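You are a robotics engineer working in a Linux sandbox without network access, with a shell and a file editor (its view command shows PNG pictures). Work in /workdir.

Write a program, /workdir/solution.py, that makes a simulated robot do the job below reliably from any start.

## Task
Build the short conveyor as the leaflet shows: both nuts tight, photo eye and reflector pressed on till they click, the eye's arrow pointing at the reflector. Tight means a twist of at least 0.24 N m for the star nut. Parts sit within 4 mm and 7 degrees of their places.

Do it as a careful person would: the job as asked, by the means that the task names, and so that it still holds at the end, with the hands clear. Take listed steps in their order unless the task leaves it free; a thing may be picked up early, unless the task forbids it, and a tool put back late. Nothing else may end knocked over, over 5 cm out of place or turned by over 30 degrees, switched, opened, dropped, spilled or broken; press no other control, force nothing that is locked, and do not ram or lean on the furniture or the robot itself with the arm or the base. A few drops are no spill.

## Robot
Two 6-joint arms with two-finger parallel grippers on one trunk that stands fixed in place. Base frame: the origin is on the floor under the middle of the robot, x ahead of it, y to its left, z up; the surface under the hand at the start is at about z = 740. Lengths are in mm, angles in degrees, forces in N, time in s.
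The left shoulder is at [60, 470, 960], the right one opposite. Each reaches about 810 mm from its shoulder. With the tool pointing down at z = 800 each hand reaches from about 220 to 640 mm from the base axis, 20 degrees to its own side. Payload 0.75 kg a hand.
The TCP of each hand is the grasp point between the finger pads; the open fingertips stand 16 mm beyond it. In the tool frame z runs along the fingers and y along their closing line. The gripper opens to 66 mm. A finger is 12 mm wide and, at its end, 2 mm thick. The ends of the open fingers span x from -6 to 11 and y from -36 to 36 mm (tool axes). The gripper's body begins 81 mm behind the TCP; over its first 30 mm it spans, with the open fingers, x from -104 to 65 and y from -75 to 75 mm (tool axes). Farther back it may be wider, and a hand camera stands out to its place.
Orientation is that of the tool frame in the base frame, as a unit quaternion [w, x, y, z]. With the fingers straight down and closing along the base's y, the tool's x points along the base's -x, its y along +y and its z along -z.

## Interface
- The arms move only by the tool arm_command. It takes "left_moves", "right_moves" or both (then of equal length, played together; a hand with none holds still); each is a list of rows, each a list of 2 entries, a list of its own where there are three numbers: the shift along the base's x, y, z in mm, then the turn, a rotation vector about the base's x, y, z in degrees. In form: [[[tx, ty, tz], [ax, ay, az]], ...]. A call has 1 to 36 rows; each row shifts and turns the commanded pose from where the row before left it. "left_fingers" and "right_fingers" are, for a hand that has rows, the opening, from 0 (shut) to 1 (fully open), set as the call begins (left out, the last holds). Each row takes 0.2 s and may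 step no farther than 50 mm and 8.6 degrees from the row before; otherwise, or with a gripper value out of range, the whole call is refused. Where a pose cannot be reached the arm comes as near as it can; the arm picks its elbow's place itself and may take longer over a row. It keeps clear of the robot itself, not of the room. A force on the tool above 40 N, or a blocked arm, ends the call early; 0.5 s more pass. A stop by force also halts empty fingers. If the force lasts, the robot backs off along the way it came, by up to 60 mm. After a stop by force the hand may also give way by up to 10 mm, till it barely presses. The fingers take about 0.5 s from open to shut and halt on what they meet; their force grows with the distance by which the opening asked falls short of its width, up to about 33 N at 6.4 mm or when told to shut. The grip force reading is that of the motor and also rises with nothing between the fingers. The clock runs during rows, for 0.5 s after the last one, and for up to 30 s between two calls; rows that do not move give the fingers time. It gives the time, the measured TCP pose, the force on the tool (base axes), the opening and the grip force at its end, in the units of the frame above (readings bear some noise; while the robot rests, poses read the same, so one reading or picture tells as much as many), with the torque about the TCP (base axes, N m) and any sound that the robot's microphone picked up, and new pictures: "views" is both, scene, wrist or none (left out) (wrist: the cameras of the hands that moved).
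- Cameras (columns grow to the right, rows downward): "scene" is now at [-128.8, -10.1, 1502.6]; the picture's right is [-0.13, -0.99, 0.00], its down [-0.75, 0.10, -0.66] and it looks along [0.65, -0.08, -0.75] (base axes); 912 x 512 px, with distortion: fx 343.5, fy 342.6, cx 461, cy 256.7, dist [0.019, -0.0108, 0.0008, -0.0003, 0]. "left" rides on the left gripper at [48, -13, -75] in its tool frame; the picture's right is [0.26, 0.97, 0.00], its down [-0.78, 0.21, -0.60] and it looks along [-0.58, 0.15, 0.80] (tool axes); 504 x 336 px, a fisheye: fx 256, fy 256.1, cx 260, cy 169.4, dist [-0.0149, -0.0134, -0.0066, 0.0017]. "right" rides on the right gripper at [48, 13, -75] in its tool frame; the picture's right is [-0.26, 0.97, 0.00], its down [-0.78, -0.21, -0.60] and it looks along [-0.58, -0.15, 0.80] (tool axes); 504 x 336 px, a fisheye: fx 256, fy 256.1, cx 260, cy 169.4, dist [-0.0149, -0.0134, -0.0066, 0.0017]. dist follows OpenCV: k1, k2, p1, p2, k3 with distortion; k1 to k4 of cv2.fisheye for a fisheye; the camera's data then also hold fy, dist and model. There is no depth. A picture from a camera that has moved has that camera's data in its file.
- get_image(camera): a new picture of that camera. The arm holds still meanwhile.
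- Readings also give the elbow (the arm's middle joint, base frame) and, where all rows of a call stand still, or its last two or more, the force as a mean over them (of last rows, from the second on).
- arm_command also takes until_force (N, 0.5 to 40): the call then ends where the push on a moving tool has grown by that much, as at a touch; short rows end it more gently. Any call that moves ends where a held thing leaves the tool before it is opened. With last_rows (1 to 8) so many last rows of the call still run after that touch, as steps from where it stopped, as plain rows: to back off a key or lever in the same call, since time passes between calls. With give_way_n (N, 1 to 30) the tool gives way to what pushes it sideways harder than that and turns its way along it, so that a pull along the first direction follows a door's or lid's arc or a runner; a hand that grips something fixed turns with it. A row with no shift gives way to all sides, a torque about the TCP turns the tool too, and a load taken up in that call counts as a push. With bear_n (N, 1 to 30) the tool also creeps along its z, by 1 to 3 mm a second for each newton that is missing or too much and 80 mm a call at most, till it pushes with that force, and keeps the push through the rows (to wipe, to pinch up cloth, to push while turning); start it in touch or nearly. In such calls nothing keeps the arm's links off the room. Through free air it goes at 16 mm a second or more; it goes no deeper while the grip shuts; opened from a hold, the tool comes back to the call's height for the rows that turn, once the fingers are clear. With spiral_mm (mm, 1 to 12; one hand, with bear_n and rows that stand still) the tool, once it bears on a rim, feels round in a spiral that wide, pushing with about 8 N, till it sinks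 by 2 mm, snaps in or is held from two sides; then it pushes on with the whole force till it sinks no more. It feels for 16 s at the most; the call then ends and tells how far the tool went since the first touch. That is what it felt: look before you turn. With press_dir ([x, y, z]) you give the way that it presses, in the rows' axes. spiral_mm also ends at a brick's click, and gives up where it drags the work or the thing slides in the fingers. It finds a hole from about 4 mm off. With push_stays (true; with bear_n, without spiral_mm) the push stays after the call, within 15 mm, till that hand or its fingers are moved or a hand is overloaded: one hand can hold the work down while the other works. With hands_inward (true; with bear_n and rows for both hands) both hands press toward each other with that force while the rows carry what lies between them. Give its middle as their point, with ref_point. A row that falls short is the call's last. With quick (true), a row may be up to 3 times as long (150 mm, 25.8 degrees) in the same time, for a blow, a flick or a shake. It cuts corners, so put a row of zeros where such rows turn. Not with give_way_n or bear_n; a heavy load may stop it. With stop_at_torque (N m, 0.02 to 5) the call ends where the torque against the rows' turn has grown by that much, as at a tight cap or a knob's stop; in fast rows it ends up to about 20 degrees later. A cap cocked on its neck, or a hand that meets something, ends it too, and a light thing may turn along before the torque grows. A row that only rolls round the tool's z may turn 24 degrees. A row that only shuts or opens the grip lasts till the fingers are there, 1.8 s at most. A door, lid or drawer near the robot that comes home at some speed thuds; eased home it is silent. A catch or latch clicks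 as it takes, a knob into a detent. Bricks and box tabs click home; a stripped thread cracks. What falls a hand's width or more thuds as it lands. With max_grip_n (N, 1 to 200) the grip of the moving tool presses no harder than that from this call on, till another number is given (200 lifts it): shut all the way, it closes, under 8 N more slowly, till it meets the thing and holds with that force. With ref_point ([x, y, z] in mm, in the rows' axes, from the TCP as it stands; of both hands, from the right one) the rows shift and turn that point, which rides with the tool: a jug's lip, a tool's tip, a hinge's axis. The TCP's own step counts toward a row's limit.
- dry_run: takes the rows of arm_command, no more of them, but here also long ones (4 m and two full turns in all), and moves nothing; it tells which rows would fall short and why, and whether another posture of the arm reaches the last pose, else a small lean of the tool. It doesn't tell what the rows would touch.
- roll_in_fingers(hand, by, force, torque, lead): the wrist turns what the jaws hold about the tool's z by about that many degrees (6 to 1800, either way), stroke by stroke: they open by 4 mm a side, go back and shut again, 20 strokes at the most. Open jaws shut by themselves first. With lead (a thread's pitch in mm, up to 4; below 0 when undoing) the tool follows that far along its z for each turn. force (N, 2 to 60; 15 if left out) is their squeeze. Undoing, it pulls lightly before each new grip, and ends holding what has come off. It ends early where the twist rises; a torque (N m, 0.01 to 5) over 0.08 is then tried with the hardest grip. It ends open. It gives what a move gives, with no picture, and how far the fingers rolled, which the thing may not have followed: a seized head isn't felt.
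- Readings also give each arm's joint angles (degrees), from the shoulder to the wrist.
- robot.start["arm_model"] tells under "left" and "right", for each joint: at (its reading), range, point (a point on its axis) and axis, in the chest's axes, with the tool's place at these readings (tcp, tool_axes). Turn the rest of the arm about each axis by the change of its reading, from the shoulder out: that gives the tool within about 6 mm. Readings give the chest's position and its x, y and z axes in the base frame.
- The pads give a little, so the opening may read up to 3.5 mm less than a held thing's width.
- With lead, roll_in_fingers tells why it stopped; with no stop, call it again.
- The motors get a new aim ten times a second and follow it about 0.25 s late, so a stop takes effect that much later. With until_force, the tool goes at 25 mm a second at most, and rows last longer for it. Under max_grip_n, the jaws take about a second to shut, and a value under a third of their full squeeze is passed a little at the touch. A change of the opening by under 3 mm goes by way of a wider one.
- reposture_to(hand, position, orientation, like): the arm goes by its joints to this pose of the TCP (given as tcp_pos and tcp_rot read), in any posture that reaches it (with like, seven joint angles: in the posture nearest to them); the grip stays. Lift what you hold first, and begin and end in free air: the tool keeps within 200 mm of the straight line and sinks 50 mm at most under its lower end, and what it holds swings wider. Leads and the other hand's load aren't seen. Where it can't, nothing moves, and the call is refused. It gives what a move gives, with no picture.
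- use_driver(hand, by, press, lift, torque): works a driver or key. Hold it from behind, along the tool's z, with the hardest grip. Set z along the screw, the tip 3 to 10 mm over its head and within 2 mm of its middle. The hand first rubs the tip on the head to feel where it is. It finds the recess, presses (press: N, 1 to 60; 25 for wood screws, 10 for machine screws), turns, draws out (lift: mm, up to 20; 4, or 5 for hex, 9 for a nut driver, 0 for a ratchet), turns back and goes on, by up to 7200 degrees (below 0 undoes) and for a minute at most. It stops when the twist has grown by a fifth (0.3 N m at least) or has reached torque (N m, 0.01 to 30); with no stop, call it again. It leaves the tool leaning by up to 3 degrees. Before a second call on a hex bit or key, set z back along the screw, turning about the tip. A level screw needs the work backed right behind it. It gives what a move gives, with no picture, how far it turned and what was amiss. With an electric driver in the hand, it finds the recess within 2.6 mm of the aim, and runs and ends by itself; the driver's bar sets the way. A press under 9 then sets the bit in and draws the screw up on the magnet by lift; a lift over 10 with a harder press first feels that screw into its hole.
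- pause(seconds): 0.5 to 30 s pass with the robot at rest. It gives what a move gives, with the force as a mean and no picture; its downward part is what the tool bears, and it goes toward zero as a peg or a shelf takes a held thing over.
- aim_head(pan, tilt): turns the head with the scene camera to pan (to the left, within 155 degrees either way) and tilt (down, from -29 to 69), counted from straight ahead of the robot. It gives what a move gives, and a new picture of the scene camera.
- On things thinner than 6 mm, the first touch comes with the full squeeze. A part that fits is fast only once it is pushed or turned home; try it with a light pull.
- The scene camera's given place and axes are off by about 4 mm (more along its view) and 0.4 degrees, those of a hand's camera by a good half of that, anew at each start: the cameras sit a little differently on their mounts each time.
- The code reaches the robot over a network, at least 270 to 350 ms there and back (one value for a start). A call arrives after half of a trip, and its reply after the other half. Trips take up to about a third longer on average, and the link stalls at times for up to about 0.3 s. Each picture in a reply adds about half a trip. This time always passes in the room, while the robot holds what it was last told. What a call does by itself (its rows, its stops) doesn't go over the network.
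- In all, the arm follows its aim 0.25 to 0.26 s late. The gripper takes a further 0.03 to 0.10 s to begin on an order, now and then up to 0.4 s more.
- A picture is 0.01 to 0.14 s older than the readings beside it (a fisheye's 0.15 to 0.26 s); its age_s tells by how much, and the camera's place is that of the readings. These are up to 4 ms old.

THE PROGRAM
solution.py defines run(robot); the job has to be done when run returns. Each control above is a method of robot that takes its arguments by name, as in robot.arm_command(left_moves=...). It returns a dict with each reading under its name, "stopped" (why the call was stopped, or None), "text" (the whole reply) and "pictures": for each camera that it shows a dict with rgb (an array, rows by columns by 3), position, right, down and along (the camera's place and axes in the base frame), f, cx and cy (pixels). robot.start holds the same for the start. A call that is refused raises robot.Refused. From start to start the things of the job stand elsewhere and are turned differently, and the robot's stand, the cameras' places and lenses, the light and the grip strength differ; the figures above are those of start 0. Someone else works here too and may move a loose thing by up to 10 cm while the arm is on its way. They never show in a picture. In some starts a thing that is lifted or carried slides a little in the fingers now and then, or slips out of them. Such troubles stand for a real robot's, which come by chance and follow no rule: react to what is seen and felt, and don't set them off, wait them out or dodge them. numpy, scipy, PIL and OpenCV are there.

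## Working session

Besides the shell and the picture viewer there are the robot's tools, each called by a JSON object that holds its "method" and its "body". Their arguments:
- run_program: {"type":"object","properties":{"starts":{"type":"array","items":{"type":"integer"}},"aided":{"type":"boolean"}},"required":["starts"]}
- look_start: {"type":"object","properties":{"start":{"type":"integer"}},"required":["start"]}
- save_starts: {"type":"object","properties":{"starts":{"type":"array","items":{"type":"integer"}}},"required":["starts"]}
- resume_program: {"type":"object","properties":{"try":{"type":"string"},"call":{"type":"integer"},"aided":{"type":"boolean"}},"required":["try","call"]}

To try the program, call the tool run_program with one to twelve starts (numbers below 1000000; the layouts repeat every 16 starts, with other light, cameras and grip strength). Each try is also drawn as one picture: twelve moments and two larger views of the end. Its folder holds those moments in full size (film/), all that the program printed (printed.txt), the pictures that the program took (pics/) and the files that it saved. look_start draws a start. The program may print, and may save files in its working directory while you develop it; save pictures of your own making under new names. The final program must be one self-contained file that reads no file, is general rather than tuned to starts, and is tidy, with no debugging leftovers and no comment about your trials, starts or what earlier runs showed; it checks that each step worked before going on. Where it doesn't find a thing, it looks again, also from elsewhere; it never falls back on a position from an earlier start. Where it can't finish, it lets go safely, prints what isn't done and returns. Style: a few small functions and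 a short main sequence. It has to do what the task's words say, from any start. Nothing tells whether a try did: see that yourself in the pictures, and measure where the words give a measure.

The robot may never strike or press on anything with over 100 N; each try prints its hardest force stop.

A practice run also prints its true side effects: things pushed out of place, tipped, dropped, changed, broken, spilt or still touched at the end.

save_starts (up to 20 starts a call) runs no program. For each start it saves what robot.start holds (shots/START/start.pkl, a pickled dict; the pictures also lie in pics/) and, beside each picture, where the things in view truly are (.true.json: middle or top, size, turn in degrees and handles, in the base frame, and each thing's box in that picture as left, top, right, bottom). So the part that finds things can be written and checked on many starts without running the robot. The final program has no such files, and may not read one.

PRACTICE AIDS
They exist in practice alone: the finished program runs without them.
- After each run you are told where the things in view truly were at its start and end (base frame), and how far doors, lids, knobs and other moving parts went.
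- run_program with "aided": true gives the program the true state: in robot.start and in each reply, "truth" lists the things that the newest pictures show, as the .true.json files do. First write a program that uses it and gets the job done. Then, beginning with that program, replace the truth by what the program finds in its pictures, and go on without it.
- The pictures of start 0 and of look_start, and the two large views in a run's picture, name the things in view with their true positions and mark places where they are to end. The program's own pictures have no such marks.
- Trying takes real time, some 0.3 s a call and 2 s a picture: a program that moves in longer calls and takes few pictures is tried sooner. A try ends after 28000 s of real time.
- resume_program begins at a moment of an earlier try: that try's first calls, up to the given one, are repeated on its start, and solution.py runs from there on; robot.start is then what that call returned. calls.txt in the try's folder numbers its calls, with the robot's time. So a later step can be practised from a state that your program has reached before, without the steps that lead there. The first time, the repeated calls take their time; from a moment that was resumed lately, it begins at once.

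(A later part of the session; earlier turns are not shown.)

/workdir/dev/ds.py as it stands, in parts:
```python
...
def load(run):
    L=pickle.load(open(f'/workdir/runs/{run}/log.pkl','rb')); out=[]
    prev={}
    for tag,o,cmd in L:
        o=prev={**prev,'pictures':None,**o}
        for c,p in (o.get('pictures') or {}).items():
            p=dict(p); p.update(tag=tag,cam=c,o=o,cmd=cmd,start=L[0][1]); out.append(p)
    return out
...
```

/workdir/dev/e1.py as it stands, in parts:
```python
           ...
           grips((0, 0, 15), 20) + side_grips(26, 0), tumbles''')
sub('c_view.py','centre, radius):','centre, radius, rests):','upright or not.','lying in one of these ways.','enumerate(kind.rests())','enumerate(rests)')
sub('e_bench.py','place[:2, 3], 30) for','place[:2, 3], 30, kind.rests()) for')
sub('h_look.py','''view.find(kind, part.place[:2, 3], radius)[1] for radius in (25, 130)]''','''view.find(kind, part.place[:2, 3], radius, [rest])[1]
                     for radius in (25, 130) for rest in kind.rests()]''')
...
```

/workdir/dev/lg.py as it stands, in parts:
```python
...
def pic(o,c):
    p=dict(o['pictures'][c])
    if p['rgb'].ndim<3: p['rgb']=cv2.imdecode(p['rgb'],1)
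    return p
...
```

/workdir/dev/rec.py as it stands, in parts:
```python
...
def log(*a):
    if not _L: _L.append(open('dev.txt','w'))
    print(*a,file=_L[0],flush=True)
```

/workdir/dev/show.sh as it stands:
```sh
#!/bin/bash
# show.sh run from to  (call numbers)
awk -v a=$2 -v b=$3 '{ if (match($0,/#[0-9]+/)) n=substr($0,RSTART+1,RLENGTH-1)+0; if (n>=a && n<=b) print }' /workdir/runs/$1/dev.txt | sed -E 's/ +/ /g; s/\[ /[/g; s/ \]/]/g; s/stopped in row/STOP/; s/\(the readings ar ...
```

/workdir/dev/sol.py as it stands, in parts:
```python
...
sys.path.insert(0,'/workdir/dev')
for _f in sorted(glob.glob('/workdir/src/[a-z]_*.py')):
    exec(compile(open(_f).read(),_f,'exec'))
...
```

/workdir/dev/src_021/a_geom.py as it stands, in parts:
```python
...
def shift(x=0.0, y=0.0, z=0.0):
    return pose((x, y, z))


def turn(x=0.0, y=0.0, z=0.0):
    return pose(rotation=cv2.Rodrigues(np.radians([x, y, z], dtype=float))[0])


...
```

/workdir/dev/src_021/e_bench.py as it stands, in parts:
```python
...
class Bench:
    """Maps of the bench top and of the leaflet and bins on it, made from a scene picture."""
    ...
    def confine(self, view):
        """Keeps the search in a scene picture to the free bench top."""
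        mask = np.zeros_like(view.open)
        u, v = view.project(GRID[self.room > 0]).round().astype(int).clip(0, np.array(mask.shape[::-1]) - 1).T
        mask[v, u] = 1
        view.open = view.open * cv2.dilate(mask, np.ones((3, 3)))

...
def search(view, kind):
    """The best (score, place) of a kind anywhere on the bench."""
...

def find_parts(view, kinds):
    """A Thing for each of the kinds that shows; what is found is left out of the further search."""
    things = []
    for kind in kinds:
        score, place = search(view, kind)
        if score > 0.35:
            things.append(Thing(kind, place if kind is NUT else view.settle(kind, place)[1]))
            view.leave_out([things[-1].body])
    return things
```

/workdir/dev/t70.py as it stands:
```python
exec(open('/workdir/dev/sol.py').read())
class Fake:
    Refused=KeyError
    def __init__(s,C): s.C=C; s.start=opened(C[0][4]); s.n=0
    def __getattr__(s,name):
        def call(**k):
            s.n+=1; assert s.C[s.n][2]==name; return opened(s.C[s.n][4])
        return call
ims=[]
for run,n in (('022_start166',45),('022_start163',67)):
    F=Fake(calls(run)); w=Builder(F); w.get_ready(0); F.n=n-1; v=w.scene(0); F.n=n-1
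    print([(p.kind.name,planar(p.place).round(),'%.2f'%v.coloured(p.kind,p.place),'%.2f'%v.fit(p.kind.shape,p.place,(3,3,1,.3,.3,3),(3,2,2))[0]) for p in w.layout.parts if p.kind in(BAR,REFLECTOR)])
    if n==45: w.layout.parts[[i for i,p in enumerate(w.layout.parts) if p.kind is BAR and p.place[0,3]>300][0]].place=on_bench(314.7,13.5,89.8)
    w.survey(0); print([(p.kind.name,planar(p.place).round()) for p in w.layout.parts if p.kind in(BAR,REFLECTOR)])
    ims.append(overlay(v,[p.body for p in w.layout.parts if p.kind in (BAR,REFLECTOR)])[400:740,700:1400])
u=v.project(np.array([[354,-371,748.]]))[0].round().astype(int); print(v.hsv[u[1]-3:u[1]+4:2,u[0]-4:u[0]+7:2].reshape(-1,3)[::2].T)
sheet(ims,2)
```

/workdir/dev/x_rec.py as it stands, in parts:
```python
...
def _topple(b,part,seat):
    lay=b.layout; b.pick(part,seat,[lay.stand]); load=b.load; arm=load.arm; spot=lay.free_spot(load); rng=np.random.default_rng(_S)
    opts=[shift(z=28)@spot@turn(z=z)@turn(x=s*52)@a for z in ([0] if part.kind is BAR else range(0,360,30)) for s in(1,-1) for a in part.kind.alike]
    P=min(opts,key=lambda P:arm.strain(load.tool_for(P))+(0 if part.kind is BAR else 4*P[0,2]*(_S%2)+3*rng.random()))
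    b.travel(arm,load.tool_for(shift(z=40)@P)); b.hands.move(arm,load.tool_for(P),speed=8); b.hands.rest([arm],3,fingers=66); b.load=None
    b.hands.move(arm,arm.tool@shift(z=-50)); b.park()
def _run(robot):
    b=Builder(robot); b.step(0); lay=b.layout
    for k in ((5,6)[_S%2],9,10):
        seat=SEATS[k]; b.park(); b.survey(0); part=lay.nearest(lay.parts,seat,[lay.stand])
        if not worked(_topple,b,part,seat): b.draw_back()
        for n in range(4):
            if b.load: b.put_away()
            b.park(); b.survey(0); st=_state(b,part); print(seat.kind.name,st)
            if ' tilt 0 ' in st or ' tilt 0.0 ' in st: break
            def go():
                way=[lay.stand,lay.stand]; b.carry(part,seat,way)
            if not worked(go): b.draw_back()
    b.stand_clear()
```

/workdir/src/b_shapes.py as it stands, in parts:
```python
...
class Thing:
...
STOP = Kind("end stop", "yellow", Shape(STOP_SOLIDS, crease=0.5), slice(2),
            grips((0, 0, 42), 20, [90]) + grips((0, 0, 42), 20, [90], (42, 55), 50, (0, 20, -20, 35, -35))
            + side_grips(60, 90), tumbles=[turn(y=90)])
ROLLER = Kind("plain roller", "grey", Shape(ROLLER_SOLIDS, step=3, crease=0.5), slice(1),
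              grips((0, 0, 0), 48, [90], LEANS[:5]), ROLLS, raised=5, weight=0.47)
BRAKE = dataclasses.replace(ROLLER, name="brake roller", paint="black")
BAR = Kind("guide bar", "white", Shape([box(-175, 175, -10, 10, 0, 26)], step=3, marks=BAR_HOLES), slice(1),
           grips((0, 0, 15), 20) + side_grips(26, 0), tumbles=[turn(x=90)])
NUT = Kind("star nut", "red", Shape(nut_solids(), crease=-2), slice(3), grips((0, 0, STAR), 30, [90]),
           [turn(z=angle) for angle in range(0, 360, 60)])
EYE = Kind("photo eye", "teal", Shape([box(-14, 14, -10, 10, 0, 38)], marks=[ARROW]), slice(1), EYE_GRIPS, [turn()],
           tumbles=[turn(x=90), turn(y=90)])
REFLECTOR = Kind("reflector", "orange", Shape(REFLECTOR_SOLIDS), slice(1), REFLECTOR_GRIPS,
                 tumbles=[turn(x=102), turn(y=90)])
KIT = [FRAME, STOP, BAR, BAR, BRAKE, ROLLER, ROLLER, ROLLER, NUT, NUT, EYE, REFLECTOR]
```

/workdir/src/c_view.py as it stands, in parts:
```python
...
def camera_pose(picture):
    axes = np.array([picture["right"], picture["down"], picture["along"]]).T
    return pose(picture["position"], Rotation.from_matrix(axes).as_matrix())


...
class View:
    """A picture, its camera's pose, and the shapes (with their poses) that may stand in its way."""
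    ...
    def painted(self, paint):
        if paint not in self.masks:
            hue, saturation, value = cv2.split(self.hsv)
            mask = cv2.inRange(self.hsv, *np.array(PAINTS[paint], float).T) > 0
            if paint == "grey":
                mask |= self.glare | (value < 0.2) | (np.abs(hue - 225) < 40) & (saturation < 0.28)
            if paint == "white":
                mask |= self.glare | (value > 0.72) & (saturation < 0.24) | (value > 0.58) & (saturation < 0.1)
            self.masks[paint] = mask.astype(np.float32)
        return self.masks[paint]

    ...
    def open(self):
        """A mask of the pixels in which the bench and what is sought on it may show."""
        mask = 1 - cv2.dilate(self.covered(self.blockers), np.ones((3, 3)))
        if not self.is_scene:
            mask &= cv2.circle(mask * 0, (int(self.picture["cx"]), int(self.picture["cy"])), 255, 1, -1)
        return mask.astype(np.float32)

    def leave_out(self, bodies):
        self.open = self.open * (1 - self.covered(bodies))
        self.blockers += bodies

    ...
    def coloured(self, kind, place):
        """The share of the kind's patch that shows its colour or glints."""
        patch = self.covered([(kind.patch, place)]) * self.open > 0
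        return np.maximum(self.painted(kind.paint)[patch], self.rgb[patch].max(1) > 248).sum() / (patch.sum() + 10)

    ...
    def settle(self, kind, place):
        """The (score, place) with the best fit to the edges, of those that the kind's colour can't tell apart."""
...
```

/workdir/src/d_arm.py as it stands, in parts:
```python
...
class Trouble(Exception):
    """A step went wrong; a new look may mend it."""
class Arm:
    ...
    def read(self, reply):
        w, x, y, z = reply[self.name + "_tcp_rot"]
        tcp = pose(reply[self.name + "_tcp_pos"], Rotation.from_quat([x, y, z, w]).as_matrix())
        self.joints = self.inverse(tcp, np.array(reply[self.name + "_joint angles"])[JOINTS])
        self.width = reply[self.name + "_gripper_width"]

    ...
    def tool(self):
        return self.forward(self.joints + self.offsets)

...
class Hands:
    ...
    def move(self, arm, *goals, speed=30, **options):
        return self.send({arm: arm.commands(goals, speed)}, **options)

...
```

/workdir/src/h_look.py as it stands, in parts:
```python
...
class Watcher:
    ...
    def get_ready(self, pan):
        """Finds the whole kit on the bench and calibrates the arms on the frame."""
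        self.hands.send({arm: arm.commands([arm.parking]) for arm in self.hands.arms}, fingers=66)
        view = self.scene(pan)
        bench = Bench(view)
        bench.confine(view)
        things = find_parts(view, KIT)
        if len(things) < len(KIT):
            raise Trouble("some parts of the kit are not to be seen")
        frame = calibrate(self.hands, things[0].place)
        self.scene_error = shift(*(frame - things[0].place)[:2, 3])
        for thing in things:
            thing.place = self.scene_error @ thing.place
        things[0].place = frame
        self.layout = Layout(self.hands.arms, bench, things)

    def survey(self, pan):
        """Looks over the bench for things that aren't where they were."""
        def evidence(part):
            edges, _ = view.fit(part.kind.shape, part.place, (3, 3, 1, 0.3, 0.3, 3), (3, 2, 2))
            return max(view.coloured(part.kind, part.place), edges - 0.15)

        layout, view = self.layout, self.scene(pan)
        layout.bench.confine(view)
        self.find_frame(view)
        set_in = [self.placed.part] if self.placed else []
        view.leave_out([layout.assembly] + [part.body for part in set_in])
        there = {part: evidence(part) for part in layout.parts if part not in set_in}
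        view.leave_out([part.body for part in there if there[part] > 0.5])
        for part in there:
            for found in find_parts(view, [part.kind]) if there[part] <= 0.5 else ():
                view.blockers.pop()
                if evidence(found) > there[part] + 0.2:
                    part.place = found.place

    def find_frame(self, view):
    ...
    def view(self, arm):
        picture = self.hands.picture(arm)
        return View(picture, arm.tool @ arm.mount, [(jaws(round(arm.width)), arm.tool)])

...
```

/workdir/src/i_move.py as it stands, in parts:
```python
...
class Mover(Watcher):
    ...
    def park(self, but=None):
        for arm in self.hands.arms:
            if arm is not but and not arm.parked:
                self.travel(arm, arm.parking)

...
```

View /tmp/a.png

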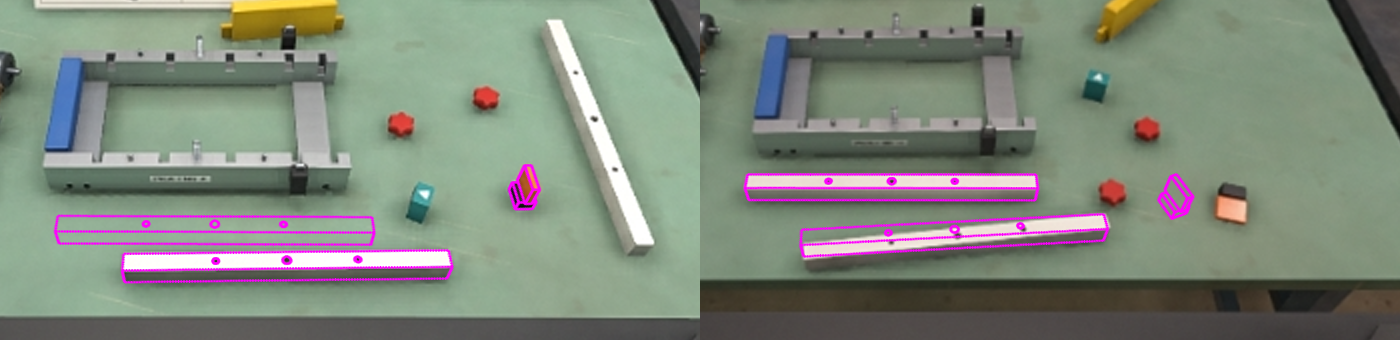

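```bash
cd /workdir && cat > /tmp/e.py <<'EOF'
def sub(f,a,b):
    f='/workdir/src/'+f; s=open(f).read(); assert s.count(a)==1,(f,a,s.count(a)); open(f,'w').write(s.replace(a,b))
s=open('/workdir/src/e_bench.py').read(); i=s.index('def find_parts')
open('/workdir/src/e_bench.py','w').write(s[:i]+'''def find_part(view, kind):
    """The Thing of this kind that shows best on the bench, if any does."""
    score, place = search(view, kind)
    if score <= 0.35:
        return None
    return Thing(kind, place if kind is NUT else view.settle(kind, place)[1])


def find_kit(view):
    things = []
    for kind in KIT:
        things.append(find_part(view, kind))
        if things[-1] is None:
            raise Trouble(f"a {kind.name} of the kit is not to be seen")
        view.leave_out([things[-1].body])
    return things


''')
sub('h_look.py','''        things = find_parts(view, KIT)
        if len(things) < len(KIT):
            raise Trouble("some parts of the kit are not to be seen")
''','''        things = find_kit(view)
''')
sub('h_look.py','''        view.leave_out([part.body for part in there if there[part] > 0.5])
        for part in there:
            for found in find_parts(view, [part.kind]) if there[part] <= 0.5 else ():
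                view.blockers.pop()
                if evidence(found) > there[part] + 0.2:
                    part.place = found.place
''','''        doubtful = [part for part in there if there[part] <= 0.5]
        view.leave_out([part.body for part in there if part not in doubtful])
        for found in filter(None, (find_part(view, part.kind) for part in list(doubtful))):
            part = min((part for part in doubtful if part.kind is found.kind),
                       key=lambda part: np.linalg.norm((part.place - found.place)[:2, 3]))
            doubtful.remove(part)
            if evidence(found) > there[part] + 0.25:
                part.place = found.place
            view.leave_out([found.body])
''')
sub('c_view.py','''            if paint == "white":
''','''            if paint == "orange":
                mask |= (np.abs(hue - 20) < 5) & (saturation > 0.4) & (value > 0.58)
            if paint == "white":
''')
EOF
python3 /tmp/e.py && echo 'def find_parts(v,k): return find_kit(v)' >> dev/sol.py && python3 dev/t70.py | sed -n '2p;4p' && cat > dev/t71.py <<'EOF'
exec(open('/workdir/dev/sol.py').read())
cv2.setNumThreads(1)
for run in sorted(glob.glob('runs/02[01]_*')+glob.glob('runs/019_*'))[int(sys.argv[1])::2]:
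    f=open(run+'/log.pkl','rb'); c=[pickle.load(f) for _ in range(3)][2]
    p=pic(c[4],'scene'); v=View(p,camera_pose(p)); b=Bench(v); b.confine(v); th=find_kit(v)
    t=[t for t in c[4]['truth'] if t['name']=='reflector'][0]
    print(run[-3:],'d%.0f'%np.linalg.norm(th[-1].place[:2,3]-t['centre'][:2]),' '.join('%.2f'%search(v,k)[0] for k in (REFLECTOR,NUT,EYE,BAR,ROLLER,BRAKE,STOP)),end=' | ')
EOF
python3 dev/t71.py 0 > /tmp/o0 & python3 dev/t71.py 1; wait; cat /tmp/o0
```

```text
[('guide bar', array([ 469., -467., -180.])), ('guide bar', array([270., -64.,  91.])), ('reflector', array([ 366., -344.,    1.]))]
[('guide bar', array([376.,  28.,  90.])), ('guide bar', array([308., -46.,  93.])), ('reflector', array([ 346., -363.,  -11.]))]
102 d4 0.00 0.00 0.15 0.32 0.45 0.31 0.04 | 105 d10 0.00 0.00 0.00 0.25 0.55 0.27 0.06 | 108 d9 0.00 0.00 0.17 0.15 0.49 0.51 0.07 | 111 d4 0.00 0.00 0.00 0.28 0.48 0.58 0.00 | 115 d3 0.00 0.00 0.20 0.21 0.51 0.46 0.00 | rt8 d7 0.00 0.00 0.00 0.25 0.47 0.40 0.04 | 121 d4 0.00 0.00 0.00 0.16 0.46 0.32 0.05 | 123 d8 0.00 0.00 0.00 0.16 0.60 0.22 0.05 | 125 d12 0.00 0.00 0.16 0.28 0.49 0.52 0.00 | 127 d4 0.00 0.00 0.00 0.27 0.47 0.23 0.00 | 129 d7 0.00 0.00 0.00 0.30 0.41 0.25 0.10 | 131 d9 0.00 0.00 0.00 0.27 0.48 0.29 0.00 | 107 d7 0.00 0.00 0.00 0.21 0.54 0.46 0.04 | 129 d6 0.00 0.00 0.00 0.31 0.51 0.30 0.12 | 140 d7 0.00 0.00 0.00 0.19 0.50 0.25 0.09 | 142 d12 0.00 0.00 0.00 0.30 0.44 0.31 0.08 | 149 d8 0.00 0.00 0.00 0.31 0.42 0.26 0.00 | 152 d11 0.00 0.00 0.13 0.27 0.51 0.39 0.00 | 100 d4 0.00 0.00 0.00 0.32 0.50 0.37 0.00 | 103 d4 0.00 0.00 0.00 0.19 0.50 0.15 0.08 | 107 d7 0.00 0.00 0.00 0.25 0.54 0.45 0.00 | 110 d7 0.00 0.00 0.00 0.34 0.43 0.35 0.00 | 114 d1 0.00 0.00 0.00 0.24 0.54 0.42 0.00 | rt6 d5 0.00 0.00 0.00 0.25 0.47 0.37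 0.07 | 120 d9 0.00 0.00 0.19 0.30 0.50 0.50 0.00 | 122 d6 0.00 0.00 0.13 0.15 0.50 0.53 0.04 | 124 d8 0.00 0.00 0.15 0.35 0.52 0.32 0.05 | 126 d10 0.00 0.00 0.00 0.42 0.47 0.23 0.00 | 128 d9 0.00 0.00 0.00 0.18 0.56 0.57 0.08 | 130 d6 0.00 0.00 0.00 0.27 0.58 0.34 0.00 | 103 d4 0.00 0.00 0.03 0.15 0.52 0.13 0.08 | 127 d4 0.00 0.00 0.00 0.29 0.49 0.17 0.00 | 130 d6 0.00 0.00 0.00 0.28 0.52 0.31 0.00 | 141 d3 0.00 0.00 0.14 0.30 0.40 0.49 0.00 | 143 d13 0.00 0.00 0.00 0.33 0.45 0.17 0.00 | 150 d9 0.00 0.00 0.12 0.37 0.50 0.29 0.00 | 
```

```bash
cd /workdir && cat > /tmp/e.py <<'EOF'
def sub(f,a,b):
    f='/workdir/src/'+f; s=open(f).read(); assert s.count(a)==1,(f,a,s.count(a)); open(f,'w').write(s.replace(a,b))
sub('h_look.py','def evidence(part):','def evidence(part, by_colour=True):')
sub('h_look.py','return max(view.coloured(part.kind, part.place), edges - 0.15)','return max(by_colour * view.coloured(part.kind, part.place), edges - 0.15)')
sub('h_look.py','if evidence(found) > there[part] + 0.25:','if evidence(found, found.kind not in (ROLLER, BRAKE)) > there[part] + 0.2:')
sub('../dev/x_rec.py','shift(z=28)@spot@turn(z=z)@turn(x=s*52)','shift(z=62 if part.kind is BAR else 28)@spot@turn(z=z)@turn(x=s*(72 if part.kind is BAR else 52))')
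sub('../dev/x_rec.py','def _run(robot):\n','_full=_run\ndef _run(robot):\n    if _S>=170: return _full(robot)\n')
sub('../dev/x_rec.py','b.hands.move(arm,arm.tool@shift(z=-50)); b.park()','part.place=spot; b.hands.move(arm,shift(z=60)@arm.tool); b.park()')
EOF
python3 /tmp/e.py && python3 dev/t66.py | grep -A2 "top 180" | cut -c1-100; ./mk.sh dev/x_rec.py
```

```text
reflector 1 top 180
    31.0 left g28 lean 8 strain 0.1 low 86 -> [360. 467. 753. -60.  -0.]
    13.0 left g23 lean 42 strain 2.0 low 9 -> [420. 480. 740.   0.   1.]
--
photo eye 1 top 180
    30.4 right g53 lean 0 strain 0.1 low 91 -> [ 480. -467.  750.  120.    0.]
    14.9 right g43 lean 35 strain 1.5 low 24 -> [ 520. -480.  740.    0.    1.]
--
photo eye 2 top 180
    30.1 right g49 lean 0 strain 0.1 low 95 -> [ 480. -467.  754.  120.    0.]
    9.8 right g10 lean 35 strain 1.5 low 28 -> [ 470. -420.  740.    0.    1.]
1933 solution.py
```

{"method": "run_program", "body": {"starts": [161,163,166,170,171,172,173,176,177,180], "aided": true}}

```text
start 161: the program ran to its end; ended at 358 s after 115 calls; force stops 0; side effects: cv guide0 on the floor; picture: runs/023_start161/film.png
truly, at the start (base frame, mm): conveyor frame middle [512.0, 47.0, 782.0], turned -88.0 degrees; plain roller middle [425.0, 383.0, 769.0], turned 4.0 degrees; plain roller middle [584.0, 396.0, 769.0], turned 4.0 degrees; plain roller middle [664.0, 402.0, 769.0], turned 4.0 degrees; brake roller middle [504.0, 390.0, 769.0], turned 4.0 degrees; end stop middle [653.0, -296.0, 770.0], turned 148.0 degrees; guide bar middle [302.0, 69.0, 753.0], turned -88.0 degrees; guide bar middle [351.0, 14.0, 753.0], turned -88.0 degrees; star nut middle [436.0, -217.0, 750.0], turned -5.0 degrees; star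 nut middle [525.0, -202.0, 750.0], turned -173.0 degrees; photo eye middle [304.0, -257.0, 759.0], turned -46.0 degrees; reflector middle [418.0, -281.0, 762.0], turned -67.0 degrees; roller cradle middle [544.0, 393.0, 746.0], turned -86.0 degrees
truly, at the end (base frame, mm): conveyor frame middle [512.0, 47.0, 782.0], turned -88.0 degrees; plain roller middle [425.0, 383.0, 769.0], turned 4.0 degrees; plain roller middle [584.0, 396.0, 769.0], turned 4.0 degrees; plain roller middle [664.0, 402.0, 769.0], turned 4.0 degrees; brake roller middle [504.0, 390.0, 769.0], turned 4.0 degrees; end stop middle [653.0, -296.0, 770.0], turned 148.0 degrees; guide bar middle [267.0, 178.0, 39.0], turned 0.0 degrees; guide bar middle [351.0, 14.0, 753.0], turned -88.0 degrees; star nut middle [436.0, -217.0, 750.0], turned -5.0 degrees; star nut middle [525.0, -202.0, 750.0], turned -173.0 degrees; photo eye middle [337.0, -286.0, 759.0], turned -151.0 degrees; reflector middle [293.0, 178.0, 762.0], turned -180.0 degrees
guide bar [351.  14. 753.] yaw -88.0 tilt 0 | est [ 862.7 -163.8  740.   169.7    0. ] top -143
reflector [ 380. -367.  748.] yaw -120.0 tilt 102 | est [ 359.  -356.1  740.    52.8    0. ] top 45
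reflector [ 418. -450.  748.] yaw 29.0 tilt 102 | est [ 410.4 -433.   752.5   29.4   78. ] top -61
reflector [293. 178. 762.] yaw -180.0 tilt 0 | est [295. 180. 740.   0.   0.] top 0
photo eye [ 337. -286.  759.] yaw -151.0 tilt 0 | est [ 336.8 -288.7  740.  -144.9    0. ] top -179
sim 358 cpu 61

start 163: the program ran to its end; ended at 622 s after 210 calls; force stops 0; side effects: none; picture: runs/023_start163/film.png
truly, at the start (base frame, mm): conveyor frame middle [527.0, 35.0, 782.0], turned -89.0 degrees; plain roller middle [400.0, 388.0, 769.0], turned -4.0 degrees; plain roller middle [560.0, 377.0, 769.0], turned -4.0 degrees; plain roller middle [640.0, 372.0, 769.0], turned -4.0 degrees; brake roller middle [480.0, 383.0, 769.0], turned -4.0 degrees; end stop middle [696.0, -314.0, 770.0], turned -136.0 degrees; guide bar middle [309.0, -37.0, 753.0], turned -87.0 degrees; guide bar middle [360.0, 14.0, 753.0], turned -91.0 degrees; star nut middle [368.0, -229.0, 750.0], turned 88.0 degrees; star nut middle [466.0, -290.0, 750.0], turned -156.0 degrees; photo eye middle [535.0, -234.0, 759.0], turned 68.0 degrees; reflector middle [357.0, -302.0, 762.0], turned 29.0 degrees; roller cradle middle [520.0, 380.0, 746.0], turned -94.0 degrees
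truly, at the end (base frame, mm): conveyor frame middle [527.0, 35.0, 782.0], turned -89.0 degrees; plain roller middle [400.0, 388.0, 769.0], turned -4.0 degrees; plain roller middle [560.0, 377.0, 769.0], turned -4.0 degrees; plain roller middle [640.0, 372.0, 769.0], turned -4.0 degrees; brake roller middle [480.0, 383.0, 769.0], turned -4.0 degrees; end stop middle [696.0, -314.0, 770.0], turned -136.0 degrees; guide bar middle [309.0, -37.0, 753.0], turned -87.0 degrees; guide bar middle [377.0, 89.0, 782.0], turned 112.0 degrees; star nut middle [368.0, -229.0, 750.0], turned 88.0 degrees; star nut middle [466.0, -290.0, 750.0], turned -156.0 degrees; photo eye middle [506.0, -475.0, 750.0], turned 21.0 degrees; reflector middle [365.0, 7.0, 762.0], turned -89.0 degrees
guide bar [377.  89. 782.] yaw 112.0 tilt 68 | est [396.6  89.6 739.9 118.2   0. ] top -115
Trouble: the guide bar isn't where it was
guide bar [377.  89. 782.] yaw 112.0 tilt 68 | est [396.6  89.6 739.9 118.2   0. ] top -115
Trouble: the guide bar isn't where it was
guide bar [377.  89. 782.] yaw 112.0 tilt 68 | est [396.6  89.6 739.9 118.2   0. ] top -115
Trouble: the guide bar isn't where it was
guide bar [377.  89. 782.] yaw 112.0 tilt 68 | est [396.6  89.6 739.9 118.2   0. ] top -115
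Trouble: the guide bar isn't where it was
reflector [ 355. -349.  748.] yaw 31.0 tilt 102 | est [ 338.9 -343.5  740.1   51.7    0. ] top -89
reflector [365.   7. 762.] yaw -89.0 tilt 0 | est [370.   0. 740. -90.   0.] top 0
photo eye [ 554. -479.  750.] yaw 173.0 tilt 90 | est [ 560.  -471.1  749.9  -15.4   90. ] top -105
photo eye [ 556. -473.  750.] yaw 173.0 tilt 90 | est [ 547.8 -460.2  748.8  171.9   89.9] top -98
photo eye [ 555. -473.  750.] yaw 173.0 tilt 90 | est [ 547.8 -460.2  748.4  171.8   89.9] top -98
photo eye [ 556. -472.  750.] yaw 172.0 tilt 90 | est [ 547.9 -460.2  748.2  171.6   89.9] top -98
sim 622 cpu 117

start 166: the program ran to its end; ended at 751 s after 309 calls; force stops 0; side effects: none; picture: runs/023_start166/film.png
truly, at the start (base frame, mm): conveyor frame middle [470.0, 30.0, 782.0], turned -90.0 degrees; plain roller middle [317.0, 381.0, 769.0], turned -8.0 degrees; plain roller middle [476.0, 357.0, 769.0], turned -8.0 degrees; plain roller middle [555.0, 346.0, 769.0], turned -8.0 degrees; brake roller middle [396.0, 369.0, 769.0], turned -8.0 degrees; end stop middle [642.0, -82.0, 770.0], turned -174.0 degrees; guide bar middle [273.0, -68.0, 753.0], turned 91.0 degrees; guide bar middle [317.0, 11.0, 753.0], turned -90.0 degrees; star nut middle [469.0, -221.0, 750.0], turned -160.0 degrees; star nut middle [512.0, -335.0, 750.0], turned -105.0 degrees; photo eye middle [350.0, -224.0, 759.0], turned 155.0 degrees; reflector middle [368.0, -348.0, 762.0], turned 6.0 degrees; roller cradle middle [436.0, 363.0, 746.0], turned -98.0 degrees
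truly, at the end (base frame, mm): 
guide bar [ 495. -490.  750.] yaw -176.0 tilt 90 | est [ 494.4 -485.3  740.     4.2    0. ] top -139
guide bar unseen
guide bar unseen
guide bar [ 498. -453.  753.] yaw -180.0 tilt 180 | est [ 497.2 -448.5  743.5    0.1    0.2] top 100
reflector unseen
reflector unseen
reflector unseen
reflector unseen
photo eye unseen
photo eye unseen
photo eye unseen
photo eye unseen
sim 751 cpu 105

start 170: the program ran to its end; ended at 1797 s after 658 calls; force stops 0; side effects: none; picture: runs/023_start170/film.png
truly, at the start (base frame, mm): conveyor frame middle [551.0, 73.0, 782.0], turned -86.0 degrees; plain roller middle [396.0, 405.0, 769.0], turned 3.0 degrees; plain roller middle [555.0, 414.0, 769.0], turned 3.0 degrees; plain roller middle [635.0, 418.0, 769.0], turned 3.0 degrees; brake roller middle [476.0, 409.0, 769.0], turned 3.0 degrees; end stop middle [603.0, -225.0, 770.0], turned 108.0 degrees; guide bar middle [311.0, 89.0, 753.0], turned -85.0 degrees; guide bar middle [381.0, 94.0, 753.0], turned -92.0 degrees; star nut middle [516.0, -143.0, 750.0], turned 83.0 degrees; star nut middle [464.0, -325.0, 750.0], turned -85.0 degrees; photo eye middle [479.0, -236.0, 759.0], turned -6.0 degrees; reflector middle [443.0, -158.0, 762.0], turned 144.0 degrees; roller cradle middle [516.0, 412.0, 746.0], turned -87.0 degrees
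truly, at the end (base frame, mm): conveyor frame middle [362.0, 33.0, 780.0], turned -170.0 degrees; plain roller middle [400.0, 38.0, 776.0], turned 0.0 degrees; plain roller middle [476.0, 51.0, 778.0], turned 9.0 degrees; plain roller middle [325.0, 25.0, 775.0], turned -170.0 degrees; brake roller middle [250.0, 12.0, 774.0], turned -170.0 degrees; end stop middle [208.0, 6.0, 790.0], turned -170.0 degrees; guide bar middle [376.0, -48.0, 801.0], turned -170.0 degrees; guide bar middle [348.0, 113.0, 801.0], turned 10.0 degrees; star nut middle [348.0, 114.0, 823.0], turned 47.0 degrees; star nut middle [375.0, -48.0, 824.0], turned -93.0 degrees; photo eye middle [268.0, -93.0, 821.0], turned -171.0 degrees; reflector middle [231.0, 120.0, 824.0], turned -170.0 degrees
sim 1797 cpu 122

start 171: the program ran to its end; ended at 1834 s after 685 calls; force stops 1, the hardest at 40 N; side effects: none; picture: runs/023_start171/film.png
truly, at the start (base frame, mm): conveyor frame middle [521.0, -28.0, 782.0], turned -87.0 degrees; plain roller middle [340.0, 313.0, 769.0], turned 7.0 degrees; plain roller middle [499.0, 332.0, 769.0], turned 7.0 degrees; plain roller middle [579.0, 342.0, 769.0], turned 7.0 degrees; brake roller middle [420.0, 322.0, 769.0], turned 7.0 degrees; end stop middle [696.0, -294.0, 770.0], turned 113.0 degrees; guide bar middle [294.0, 18.0, 753.0], turned -89.0 degrees; guide bar middle [348.0, -66.0, 753.0], turned -86.0 degrees; star nut middle [563.0, -288.0, 750.0], turned -19.0 degrees; star nut middle [538.0, -391.0, 750.0], turned -34.0 degrees; photo eye middle [449.0, -308.0, 759.0], turned -6.0 degrees; reflector middle [375.0, -352.0, 762.0], turned 28.0 degrees; roller cradle middle [459.0, 327.0, 746.0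], turned -83.0 degrees
truly, at the end (base frame, mm): conveyor frame middle [378.0, 29.0, 780.0], turned -171.0 degrees; plain roller middle [417.0, 34.0, 776.0], turned 0.0 degrees; plain roller middle [341.0, 23.0, 775.0], turned 0.0 degrees; plain roller middle [491.0, 47.0, 778.0], turned 9.0 degrees; brake roller middle [265.0, 11.0, 774.0], turned -170.0 degrees; end stop middle [225.0, 3.0, 790.0], turned -170.0 degrees; guide bar middle [365.0, 109.0, 801.0], turned 10.0 degrees; guide bar middle [391.0, -52.0, 801.0], turned -171.0 degrees; star nut middle [364.0, 110.0, 824.0], turned 47.0 degrees; star nut middle [391.0, -52.0, 824.0], turned -11.0 degrees; photo eye middle [283.0, -96.0, 821.0], turned -170.0 degrees; reflector middle [247.0, 117.0, 824.0], turned 10.0 degrees
sim 1833 cpu 133

start 172: the program ran to its end; ended at 1764 s after 672 calls; force stops 0; side effects: none; picture: runs/023_start172/film.png
truly, at the start (base frame, mm): conveyor frame middle [550.0, 26.0, 782.0], turned -91.0 degrees; plain roller middle [331.0, 368.0, 769.0], turned 3.0 degrees; plain roller middle [491.0, 377.0, 769.0], turned 3.0 degrees; plain roller middle [570.0, 381.0, 769.0], turned 3.0 degrees; brake roller middle [411.0, 372.0, 769.0], turned 3.0 degrees; end stop middle [676.0, -338.0, 770.0], turned 57.0 degrees; guide bar middle [310.0, -59.0, 753.0], turned 86.0 degrees; guide bar middle [394.0, 26.0, 753.0], turned -90.0 degrees; star nut middle [406.0, -312.0, 750.0], turned -64.0 degrees; star nut middle [471.0, -404.0, 750.0], turned 21.0 degrees; photo eye middle [339.0, -270.0, 759.0], turned 92.0 degrees; reflector middle [314.0, -351.0, 762.0], turned 100.0 degrees; roller cradle middle [451.0, 375.0, 746.0], turned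 -87.0 degrees
truly, at the end (base frame, mm): conveyor frame middle [370.0, 32.0, 780.0], turned -170.0 degrees; plain roller middle [332.0, 27.0, 775.0], turned 0.0 degrees; plain roller middle [408.0, 39.0, 776.0], turned 9.0 degrees; plain roller middle [483.0, 51.0, 778.0], turned 10.0 degrees; brake roller middle [258.0, 12.0, 774.0], turned -170.0 degrees; end stop middle [217.0, 7.0, 790.0], turned -170.0 degrees; guide bar middle [384.0, -48.0, 801.0], turned 10.0 degrees; guide bar middle [356.0, 114.0, 801.0], turned 10.0 degrees; star nut middle [384.0, -48.0, 824.0], turned -71.0 degrees; star nut middle [355.0, 113.0, 824.0], turned 46.0 degrees; photo eye middle [276.0, -94.0, 821.0], turned -170.0 degrees; reflector middle [239.0, 119.0, 824.0], turned -169.0 degrees; roller cradle middle [449.0, 375.0, 746.0], turned -87.0 degrees
sim 1764 cpu 127

start 173: the program ran to its end; ended at 1870 s after 720 calls; force stops 1, the hardest at 40 N; side effects: none; picture: runs/023_start173/film.png
truly, at the start (base frame, mm): conveyor frame middle [524.0, 110.0, 782.0], turned -93.0 degrees; plain roller middle [443.0, 402.0, 769.0], turned 8.0 degrees; plain roller middle [602.0, 425.0, 769.0], turned 8.0 degrees; plain roller middle [681.0, 437.0, 769.0], turned 8.0 degrees; brake roller middle [523.0, 413.0, 769.0], turned 8.0 degrees; end stop middle [392.0, -347.0, 770.0], turned -166.0 degrees; guide bar middle [291.0, 147.0, 753.0], turned 93.0 degrees; guide bar middle [352.0, 132.0, 753.0], turned -85.0 degrees; star nut middle [625.0, -158.0, 750.0], turned -126.0 degrees; star nut middle [616.0, -286.0, 750.0], turned 131.0 degrees; photo eye middle [326.0, -97.0, 759.0], turned -76.0 degrees; reflector middle [320.0,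 -160.0, 762.0], turned -170.0 degrees
truly, at the end (base frame, mm): conveyor frame middle [373.0, 34.0, 780.0], turned -170.0 degrees; plain roller middle [335.0, 28.0, 775.0], turned 0.0 degrees; plain roller middle [485.0, 55.0, 778.0], turned 10.0 degrees; plain roller middle [411.0, 40.0, 776.0], turned -169.0 degrees; brake roller middle [261.0, 13.0, 774.0], turned -169.0 degrees; end stop middle [220.0, 5.0, 790.0], turned 10.0 degrees; guide bar middle [388.0, -47.0, 801.0], turned 10.0 degrees; guide bar middle [358.0, 114.0, 801.0], turned 11.0 degrees; star nut middle [358.0, 114.0, 824.0], turned -72.0 degrees; star nut middle [387.0, -47.0, 824.0], turned 109.0 degrees; photo eye middle [280.0, -93.0, 821.0], turned -170.0 degrees; reflector middle [241.0, 119.0, 824.0], turned -169.0 degrees
Trouble: stopped in row 4 (left hand): the force on the tool passed its limit at 40 N (the readings are from after the stop); the commanded pose is now the measured one
sim 1870 cpu 133

start 176: the program ran to its end; ended at 1825 s after 685 calls; force stops 0; side effects: none; picture: runs/023_start176/film.png
truly, at the start (base frame, mm): conveyor frame middle [544.0, -78.0, 782.0], turned -88.0 degrees; plain roller middle [367.0, 273.0, 769.0], turned -3.0 degrees; plain roller middle [526.0, 263.0, 769.0], turned -3.0 degrees; plain roller middle [606.0, 259.0, 769.0], turned -3.0 degrees; brake roller middle [446.0, 268.0, 769.0], turned -3.0 degrees; end stop middle [562.0, -453.0, 770.0], turned 79.0 degrees; guide bar middle [297.0, -46.0, 753.0], turned -89.0 degrees; guide bar middle [349.0, -112.0, 753.0], turned 90.0 degrees; star nut middle [473.0, -308.0, 750.0], turned -145.0 degrees; star nut middle [553.0, -306.0, 750.0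], turned -129.0 degrees; photo eye middle [306.0, -379.0, 759.0], turned 30.0 degrees; reflector middle [318.0, -445.0, 762.0], turned 81.0 degrees; roller cradle middle [486.0, 266.0, 746.0], turned -93.0 degrees
truly, at the end (base frame, mm): conveyor frame middle [369.0, 34.0, 780.0], turned -179.0 degrees; plain roller middle [482.0, 35.0, 777.0], turned 1.0 degrees; plain roller middle [406.0, 33.0, 776.0], turned 1.0 degrees; plain roller middle [330.0, 32.0, 775.0], turned -179.0 degrees; brake roller middle [254.0, 33.0, 774.0], turned -179.0 degrees; end stop middle [212.0, 30.0, 790.0], turned -179.0 degrees; guide bar middle [367.0, 117.0, 801.0], turned 1.0 degrees; guide bar middle [370.0, -48.0, 801.0], turned 1.0 degrees; star nut middle [366.0, 116.0, 824.0], turned 160.0 degrees; star nut middle [370.0, -48.0, 824.0], turned -139.0 degrees; photo eye middle [256.0, -76.0, 821.0], turned -179.0 degrees; reflector middle [252.0, 140.0, 824.0], turned -179.0 degrees
sim 1824 cpu 133

start 177: the program ran to its end; ended at 1807 s after 710 calls; force stops 0; side effects: none; picture: runs/023_start177/film.png
truly, at the start (base frame, mm): conveyor frame middle [512.0, 47.0, 782.0], turned -88.0 degrees; plain roller middle [425.0, 383.0, 769.0], turned 4.0 degrees; plain roller middle [584.0, 396.0, 769.0], turned 4.0 degrees; plain roller middle [664.0, 402.0, 769.0], turned 4.0 degrees; brake roller middle [504.0, 390.0, 769.0], turned 4.0 degrees; end stop middle [653.0, -296.0, 770.0], turned 148.0 degrees; guide bar middle [302.0, 69.0, 753.0], turned -88.0 degrees; guide bar middle [351.0, 14.0, 753.0], turned -88.0 degrees; star nut middle [436.0, -217.0, 750.0], turned -5.0 degrees; star nut middle [525.0, -202.0, 750.0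], turned -173.0 degrees; photo eye middle [304.0, -257.0, 759.0], turned -46.0 degrees; reflector middle [418.0, -281.0, 762.0], turned -67.0 degrees; roller cradle middle [544.0, 393.0, 746.0], turned -86.0 degrees
truly, at the end (base frame, mm): conveyor frame middle [366.0, 33.0, 780.0], turned -170.0 degrees; plain roller middle [479.0, 51.0, 778.0], turned 9.0 degrees; plain roller middle [328.0, 27.0, 775.0], turned 0.0 degrees; plain roller middle [403.0, 39.0, 776.0], turned 0.0 degrees; brake roller middle [254.0, 14.0, 774.0], turned -170.0 degrees; end stop middle [213.0, 8.0, 790.0], turned -170.0 degrees; guide bar middle [352.0, 114.0, 801.0], turned 10.0 degrees; guide bar middle [380.0, -47.0, 801.0], turned -171.0 degrees; star nut middle [379.0, -47.0, 824.0], turned -26.0 degrees; star nut middle [352.0, 114.0, 824.0], turned 172.0 degrees; photo eye middle [271.0, -92.0, 821.0], turned -171.0 degrees; reflector middle [235.0, 121.0, 824.0], turned 9.0 degrees
sim 1806 cpu 149

start 180: the program ran to its end; ended at 1804 s after 693 calls; force stops 1, the hardest at 40 N; side effects: none; picture: runs/023_start180/film.png
truly, at the start (base frame, mm): conveyor frame middle [494.0, -22.0, 782.0], turned -90.0 degrees; plain roller middle [360.0, 280.0, 769.0], turned 20.0 degrees; plain roller middle [510.0, 334.0, 769.0], turned 20.0 degrees; plain roller middle [586.0, 360.0, 769.0], turned 20.0 degrees; brake roller middle [435.0, 307.0, 769.0], turned 20.0 degrees; end stop middle [532.0, -347.0, 770.0], turned 21.0 degrees; guide bar middle [268.0, -58.0, 753.0], turned -90.0 degrees; guide bar middle [341.0, -12.0, 753.0], turned -86.0 degrees; star nut middle [443.0, -273.0, 750.0], turned 67.0 degrees; star nut middle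 [448.0, -330.0, 750.0], turned -24.0 degrees; photo eye middle [381.0, -343.0, 759.0], turned 70.0 degrees; reflector middle [360.0, -448.0, 762.0], turned -3.0 degrees; roller cradle middle [473.0, 320.0, 746.0], turned -70.0 degrees
truly, at the end (base frame, mm): conveyor frame middle [379.0, 33.0, 782.0], turned -169.0 degrees; plain roller middle [342.0, 25.0, 778.0], turned -169.0 degrees; plain roller middle [417.0, 39.0, 778.0], turned 11.0 degrees; plain roller middle [491.0, 54.0, 778.0], turned 11.0 degrees; brake roller middle [267.0, 10.0, 778.0], turned -169.0 degrees; end stop middle [226.0, 3.0, 795.0], turned -169.0 degrees; guide bar middle [364.0, 114.0, 803.0], turned 11.0 degrees; guide bar middle [394.0, -47.0, 803.0], turned -169.0 degrees; star nut middle [363.0, 114.0, 826.0], turned 106.0 degrees; star nut middle [395.0, -47.0, 826.0], turned -62.0 degrees; photo eye middle [288.0, -95.0, 825.0], turned -169.0 degrees; reflector middle [246.0, 117.0, 828.0], turned 12.0 degrees
sim 1804 cpu 141
```

View /workdir/runs/023_start166/film.png

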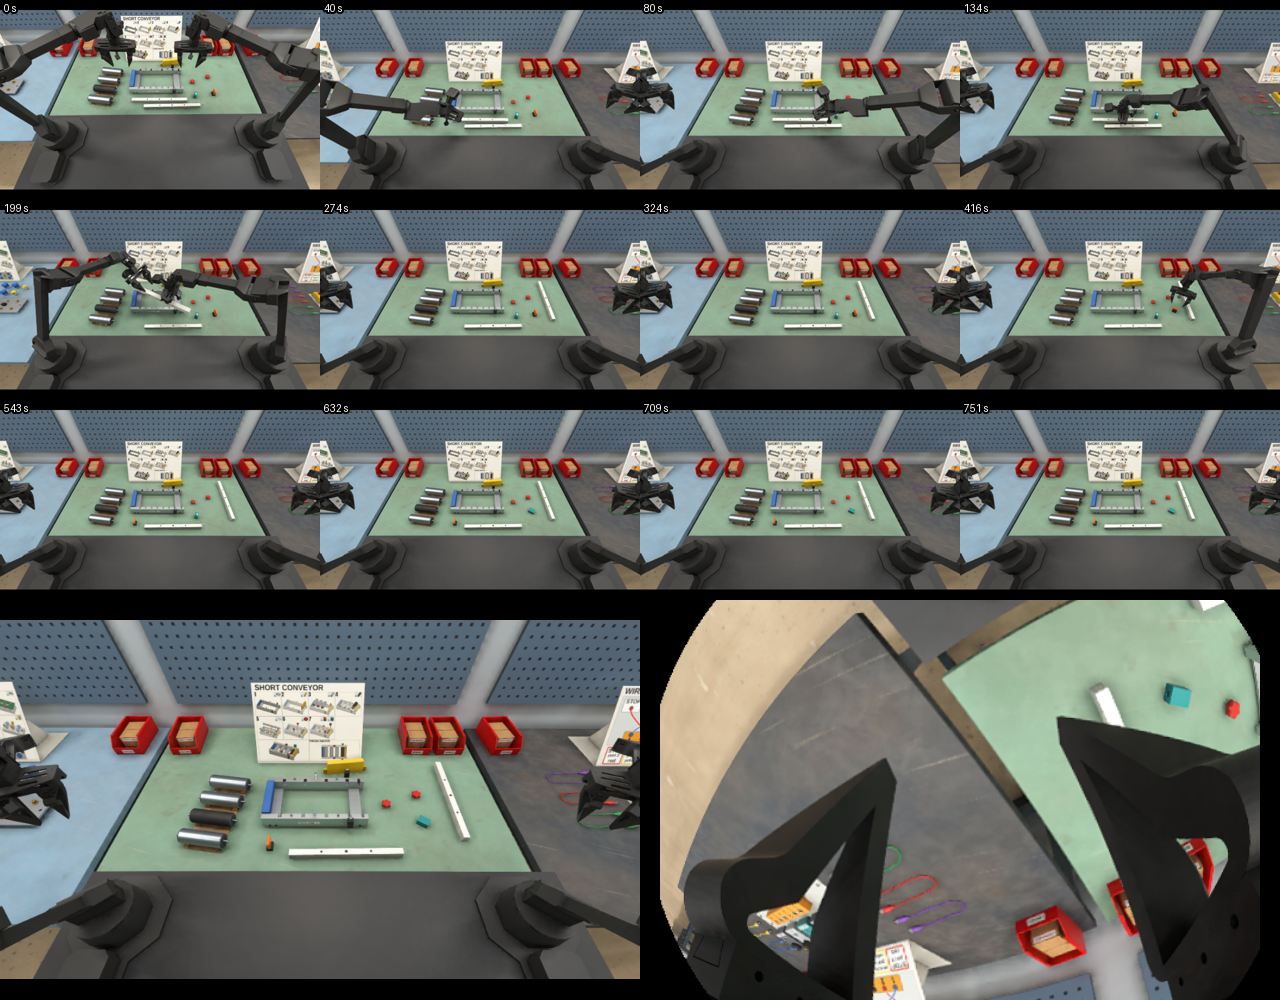

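```bash
cd /workdir && dev/show.sh 023_start163 112 175 130 | grep -E "<pick|>carry|>find_top|>put_down|!|T photo" | head -24; echo; dev/show.sh 023_start166 44 309 120 | grep -E "<pick|>hand_over|>put_down|!|T guide" | head -34
```

```text
<pick plan(0.9 right g38 [529.6 -241.3 773.6 157.9 0.] None)
>carry #123 t428 photo eye[560. -471.1 749.9 -15.4 90.] seat10 
 T photo eye est-true [-9.2 -4.7 -0.4] yaw 172.9 true 173 tilt 90 [554. -479. 750.]
 >find_top #125 t437 right photo eye[547.2 -464.8 749.6 172.9 90.]
 T photo eye est-true [-9.1 -7.4 -1.2] yaw 171.9 true 173 tilt 90 [554. -479. 750.]
 <pick plan(30.8 right g57 [544.1 -492.4 760.8 -98.1 0.1] [547.8 -460.2 171.9])
 >put_down #136 t468 [547.8 -460.2 748.8 171.9 89.9]
 T photo eye est-true [-9.7 -7. -1.4] yaw 171.6 true 173 tilt 90 [554. -471. 782.]
>carry #145 t485 photo eye[547.8 -460.2 748.8 171.9 89.9] seat10 
 T photo eye est-true [-9.4 -7.2 -1.4] yaw 171.9 true 173 tilt 90 [556. -473. 750.]
 >find_top #147 t493 right photo eye[549.3 -461.4 748.6 171.9 89.9]
 T photo eye est-true [-9.3 -6.6 -1.6] yaw 171.8 true 173 tilt 90 [556. -473. 750.]
 <pick plan(30.9 right g57 [545.8 -485.6 760.4 -98.2 0.1] [547.8 -460.2 171.8])
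 >put_down #158 t511 [547.8 -460.2 748.4 171.8 89.9]
 T photo eye est-true [-9.1 -6.5 -1.4] yaw 171.6 true 172 tilt 89 [552. -472. 781.]
>carry #167 t528 photo eye[547.8 -460.2 748.4 171.8 89.9] seat10 
 T photo eye est-true [-9.7 -7.3 -1.7] yaw 171.2 true 173 tilt 90 [555. -473. 750.]
 >find_top #169 t537 right photo eye[548.2 -461.5 748.3 171.2 89.9]
 T photo eye est-true [-9.4 -6.8 -1.8] yaw 171.6 true 173 tilt 90 [555. -473. 750.]

 T guide bar est-true [3.2 4.9 1.4] yaw -175.5 true -176 tilt 90 [495. -490. 750.]
 T guide bar est-true [2.2 4.3 2.6] yaw -175.6 true -176 tilt 90 [495. -490. 750.]
 <pick plan(1.3 right g15 [453.8 -489.1 763.5 -175.6 10.] None)
 >hand_over #56 t183
 T guide bar est-true [-1.7 3.7 1.] yaw 59.7 true -120 tilt 90 [369. 2. 906.]
 >hand_over #70 t219
 T guide bar est-true [-2. 1.8 1.6] yaw 89.9 true -89 tilt 135 [373. 49. 916.]
 >put_down #84 t253 [495. -450. 740. 0. 0.]
 T guide bar est-true [1.5 5. 1.9] yaw -1.0 true 179 tilt 180 [493. -456. 780.]
 <pick plan(1.8 right g6 [495. -449.3 766.6 179.9 10.1] None)
 <pick plan(1.8 right g6 [495.6 -448.4 767.3 -179.9 10.] None)
 T guide bar est-true [0.2 5.2 3.8] yaw 0.1 true -180 tilt 180 [498. -453. 753.]
 T guide bar est-true [0.2 5.3 3.6] yaw 0.0 true -180 tilt 180 [498. -453. 753.]
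 <pick plan(1.8 right g6 [496.7 -447.6 767.5 -179.9 9.9] None)
<pick plan(12.4 right g14 [368.9 -342.4 778.6 -84.6 20.] None)
 <pick plan(31.5 right g30 [408.8 -356.3 759.9 151.6 12.] [302.8 -530.7 61.6])
 >put_down #155 t423 [302.8 -530.7 752.5 61.6 78.]
 <pick plan(17.5 right g23 [326.9 -543.1 758.6 151.6 42.1] [295. 180. 0.])
 >put_down #173 t457 [295. 180. 740. 0. 0.]
 <pick plan(0.5 left g16 [299.3 174.4 778.2 89.6 0.] None)
 <pick plan(0.5 left g16 [300.2 173.6 777.5 89.6 0.] None)
<pick plan(0.8 right g38 [349.9 -220.8 773.5 -114.4 0.1] None)
 <pick plan(30.6 right g54 [417. -264. 761.5 145.8 0.1] [383.7 -346.5 -34.2])
 >put_down #239 t613 [383.7 -346.5 749.5 -34.2 90.]
 <pick plan(30.6 right g54 [397. -325. 761.2 -124.2 0.1] [383.8 -346.5 -34.2])
 >put_down #259 t655 [383.8 -346.5 749.2 -34.2 90.]
 <pick plan(30.6 right g54 [397.9 -325.6 761.1 -124.4 0.1] [383.7 -346.5 -34.4])
 >put_down #279 t694 [383.7 -346.5 749.1 -34.4 90.]
 <pick plan(30.6 right g54 [398.7 -325.7 761.2 -124.3 0.1] [383.7 -346.5 -34.3])
 >put_down #298 t732 [383.7 -346.5 749.2 -34.3 90.]
```

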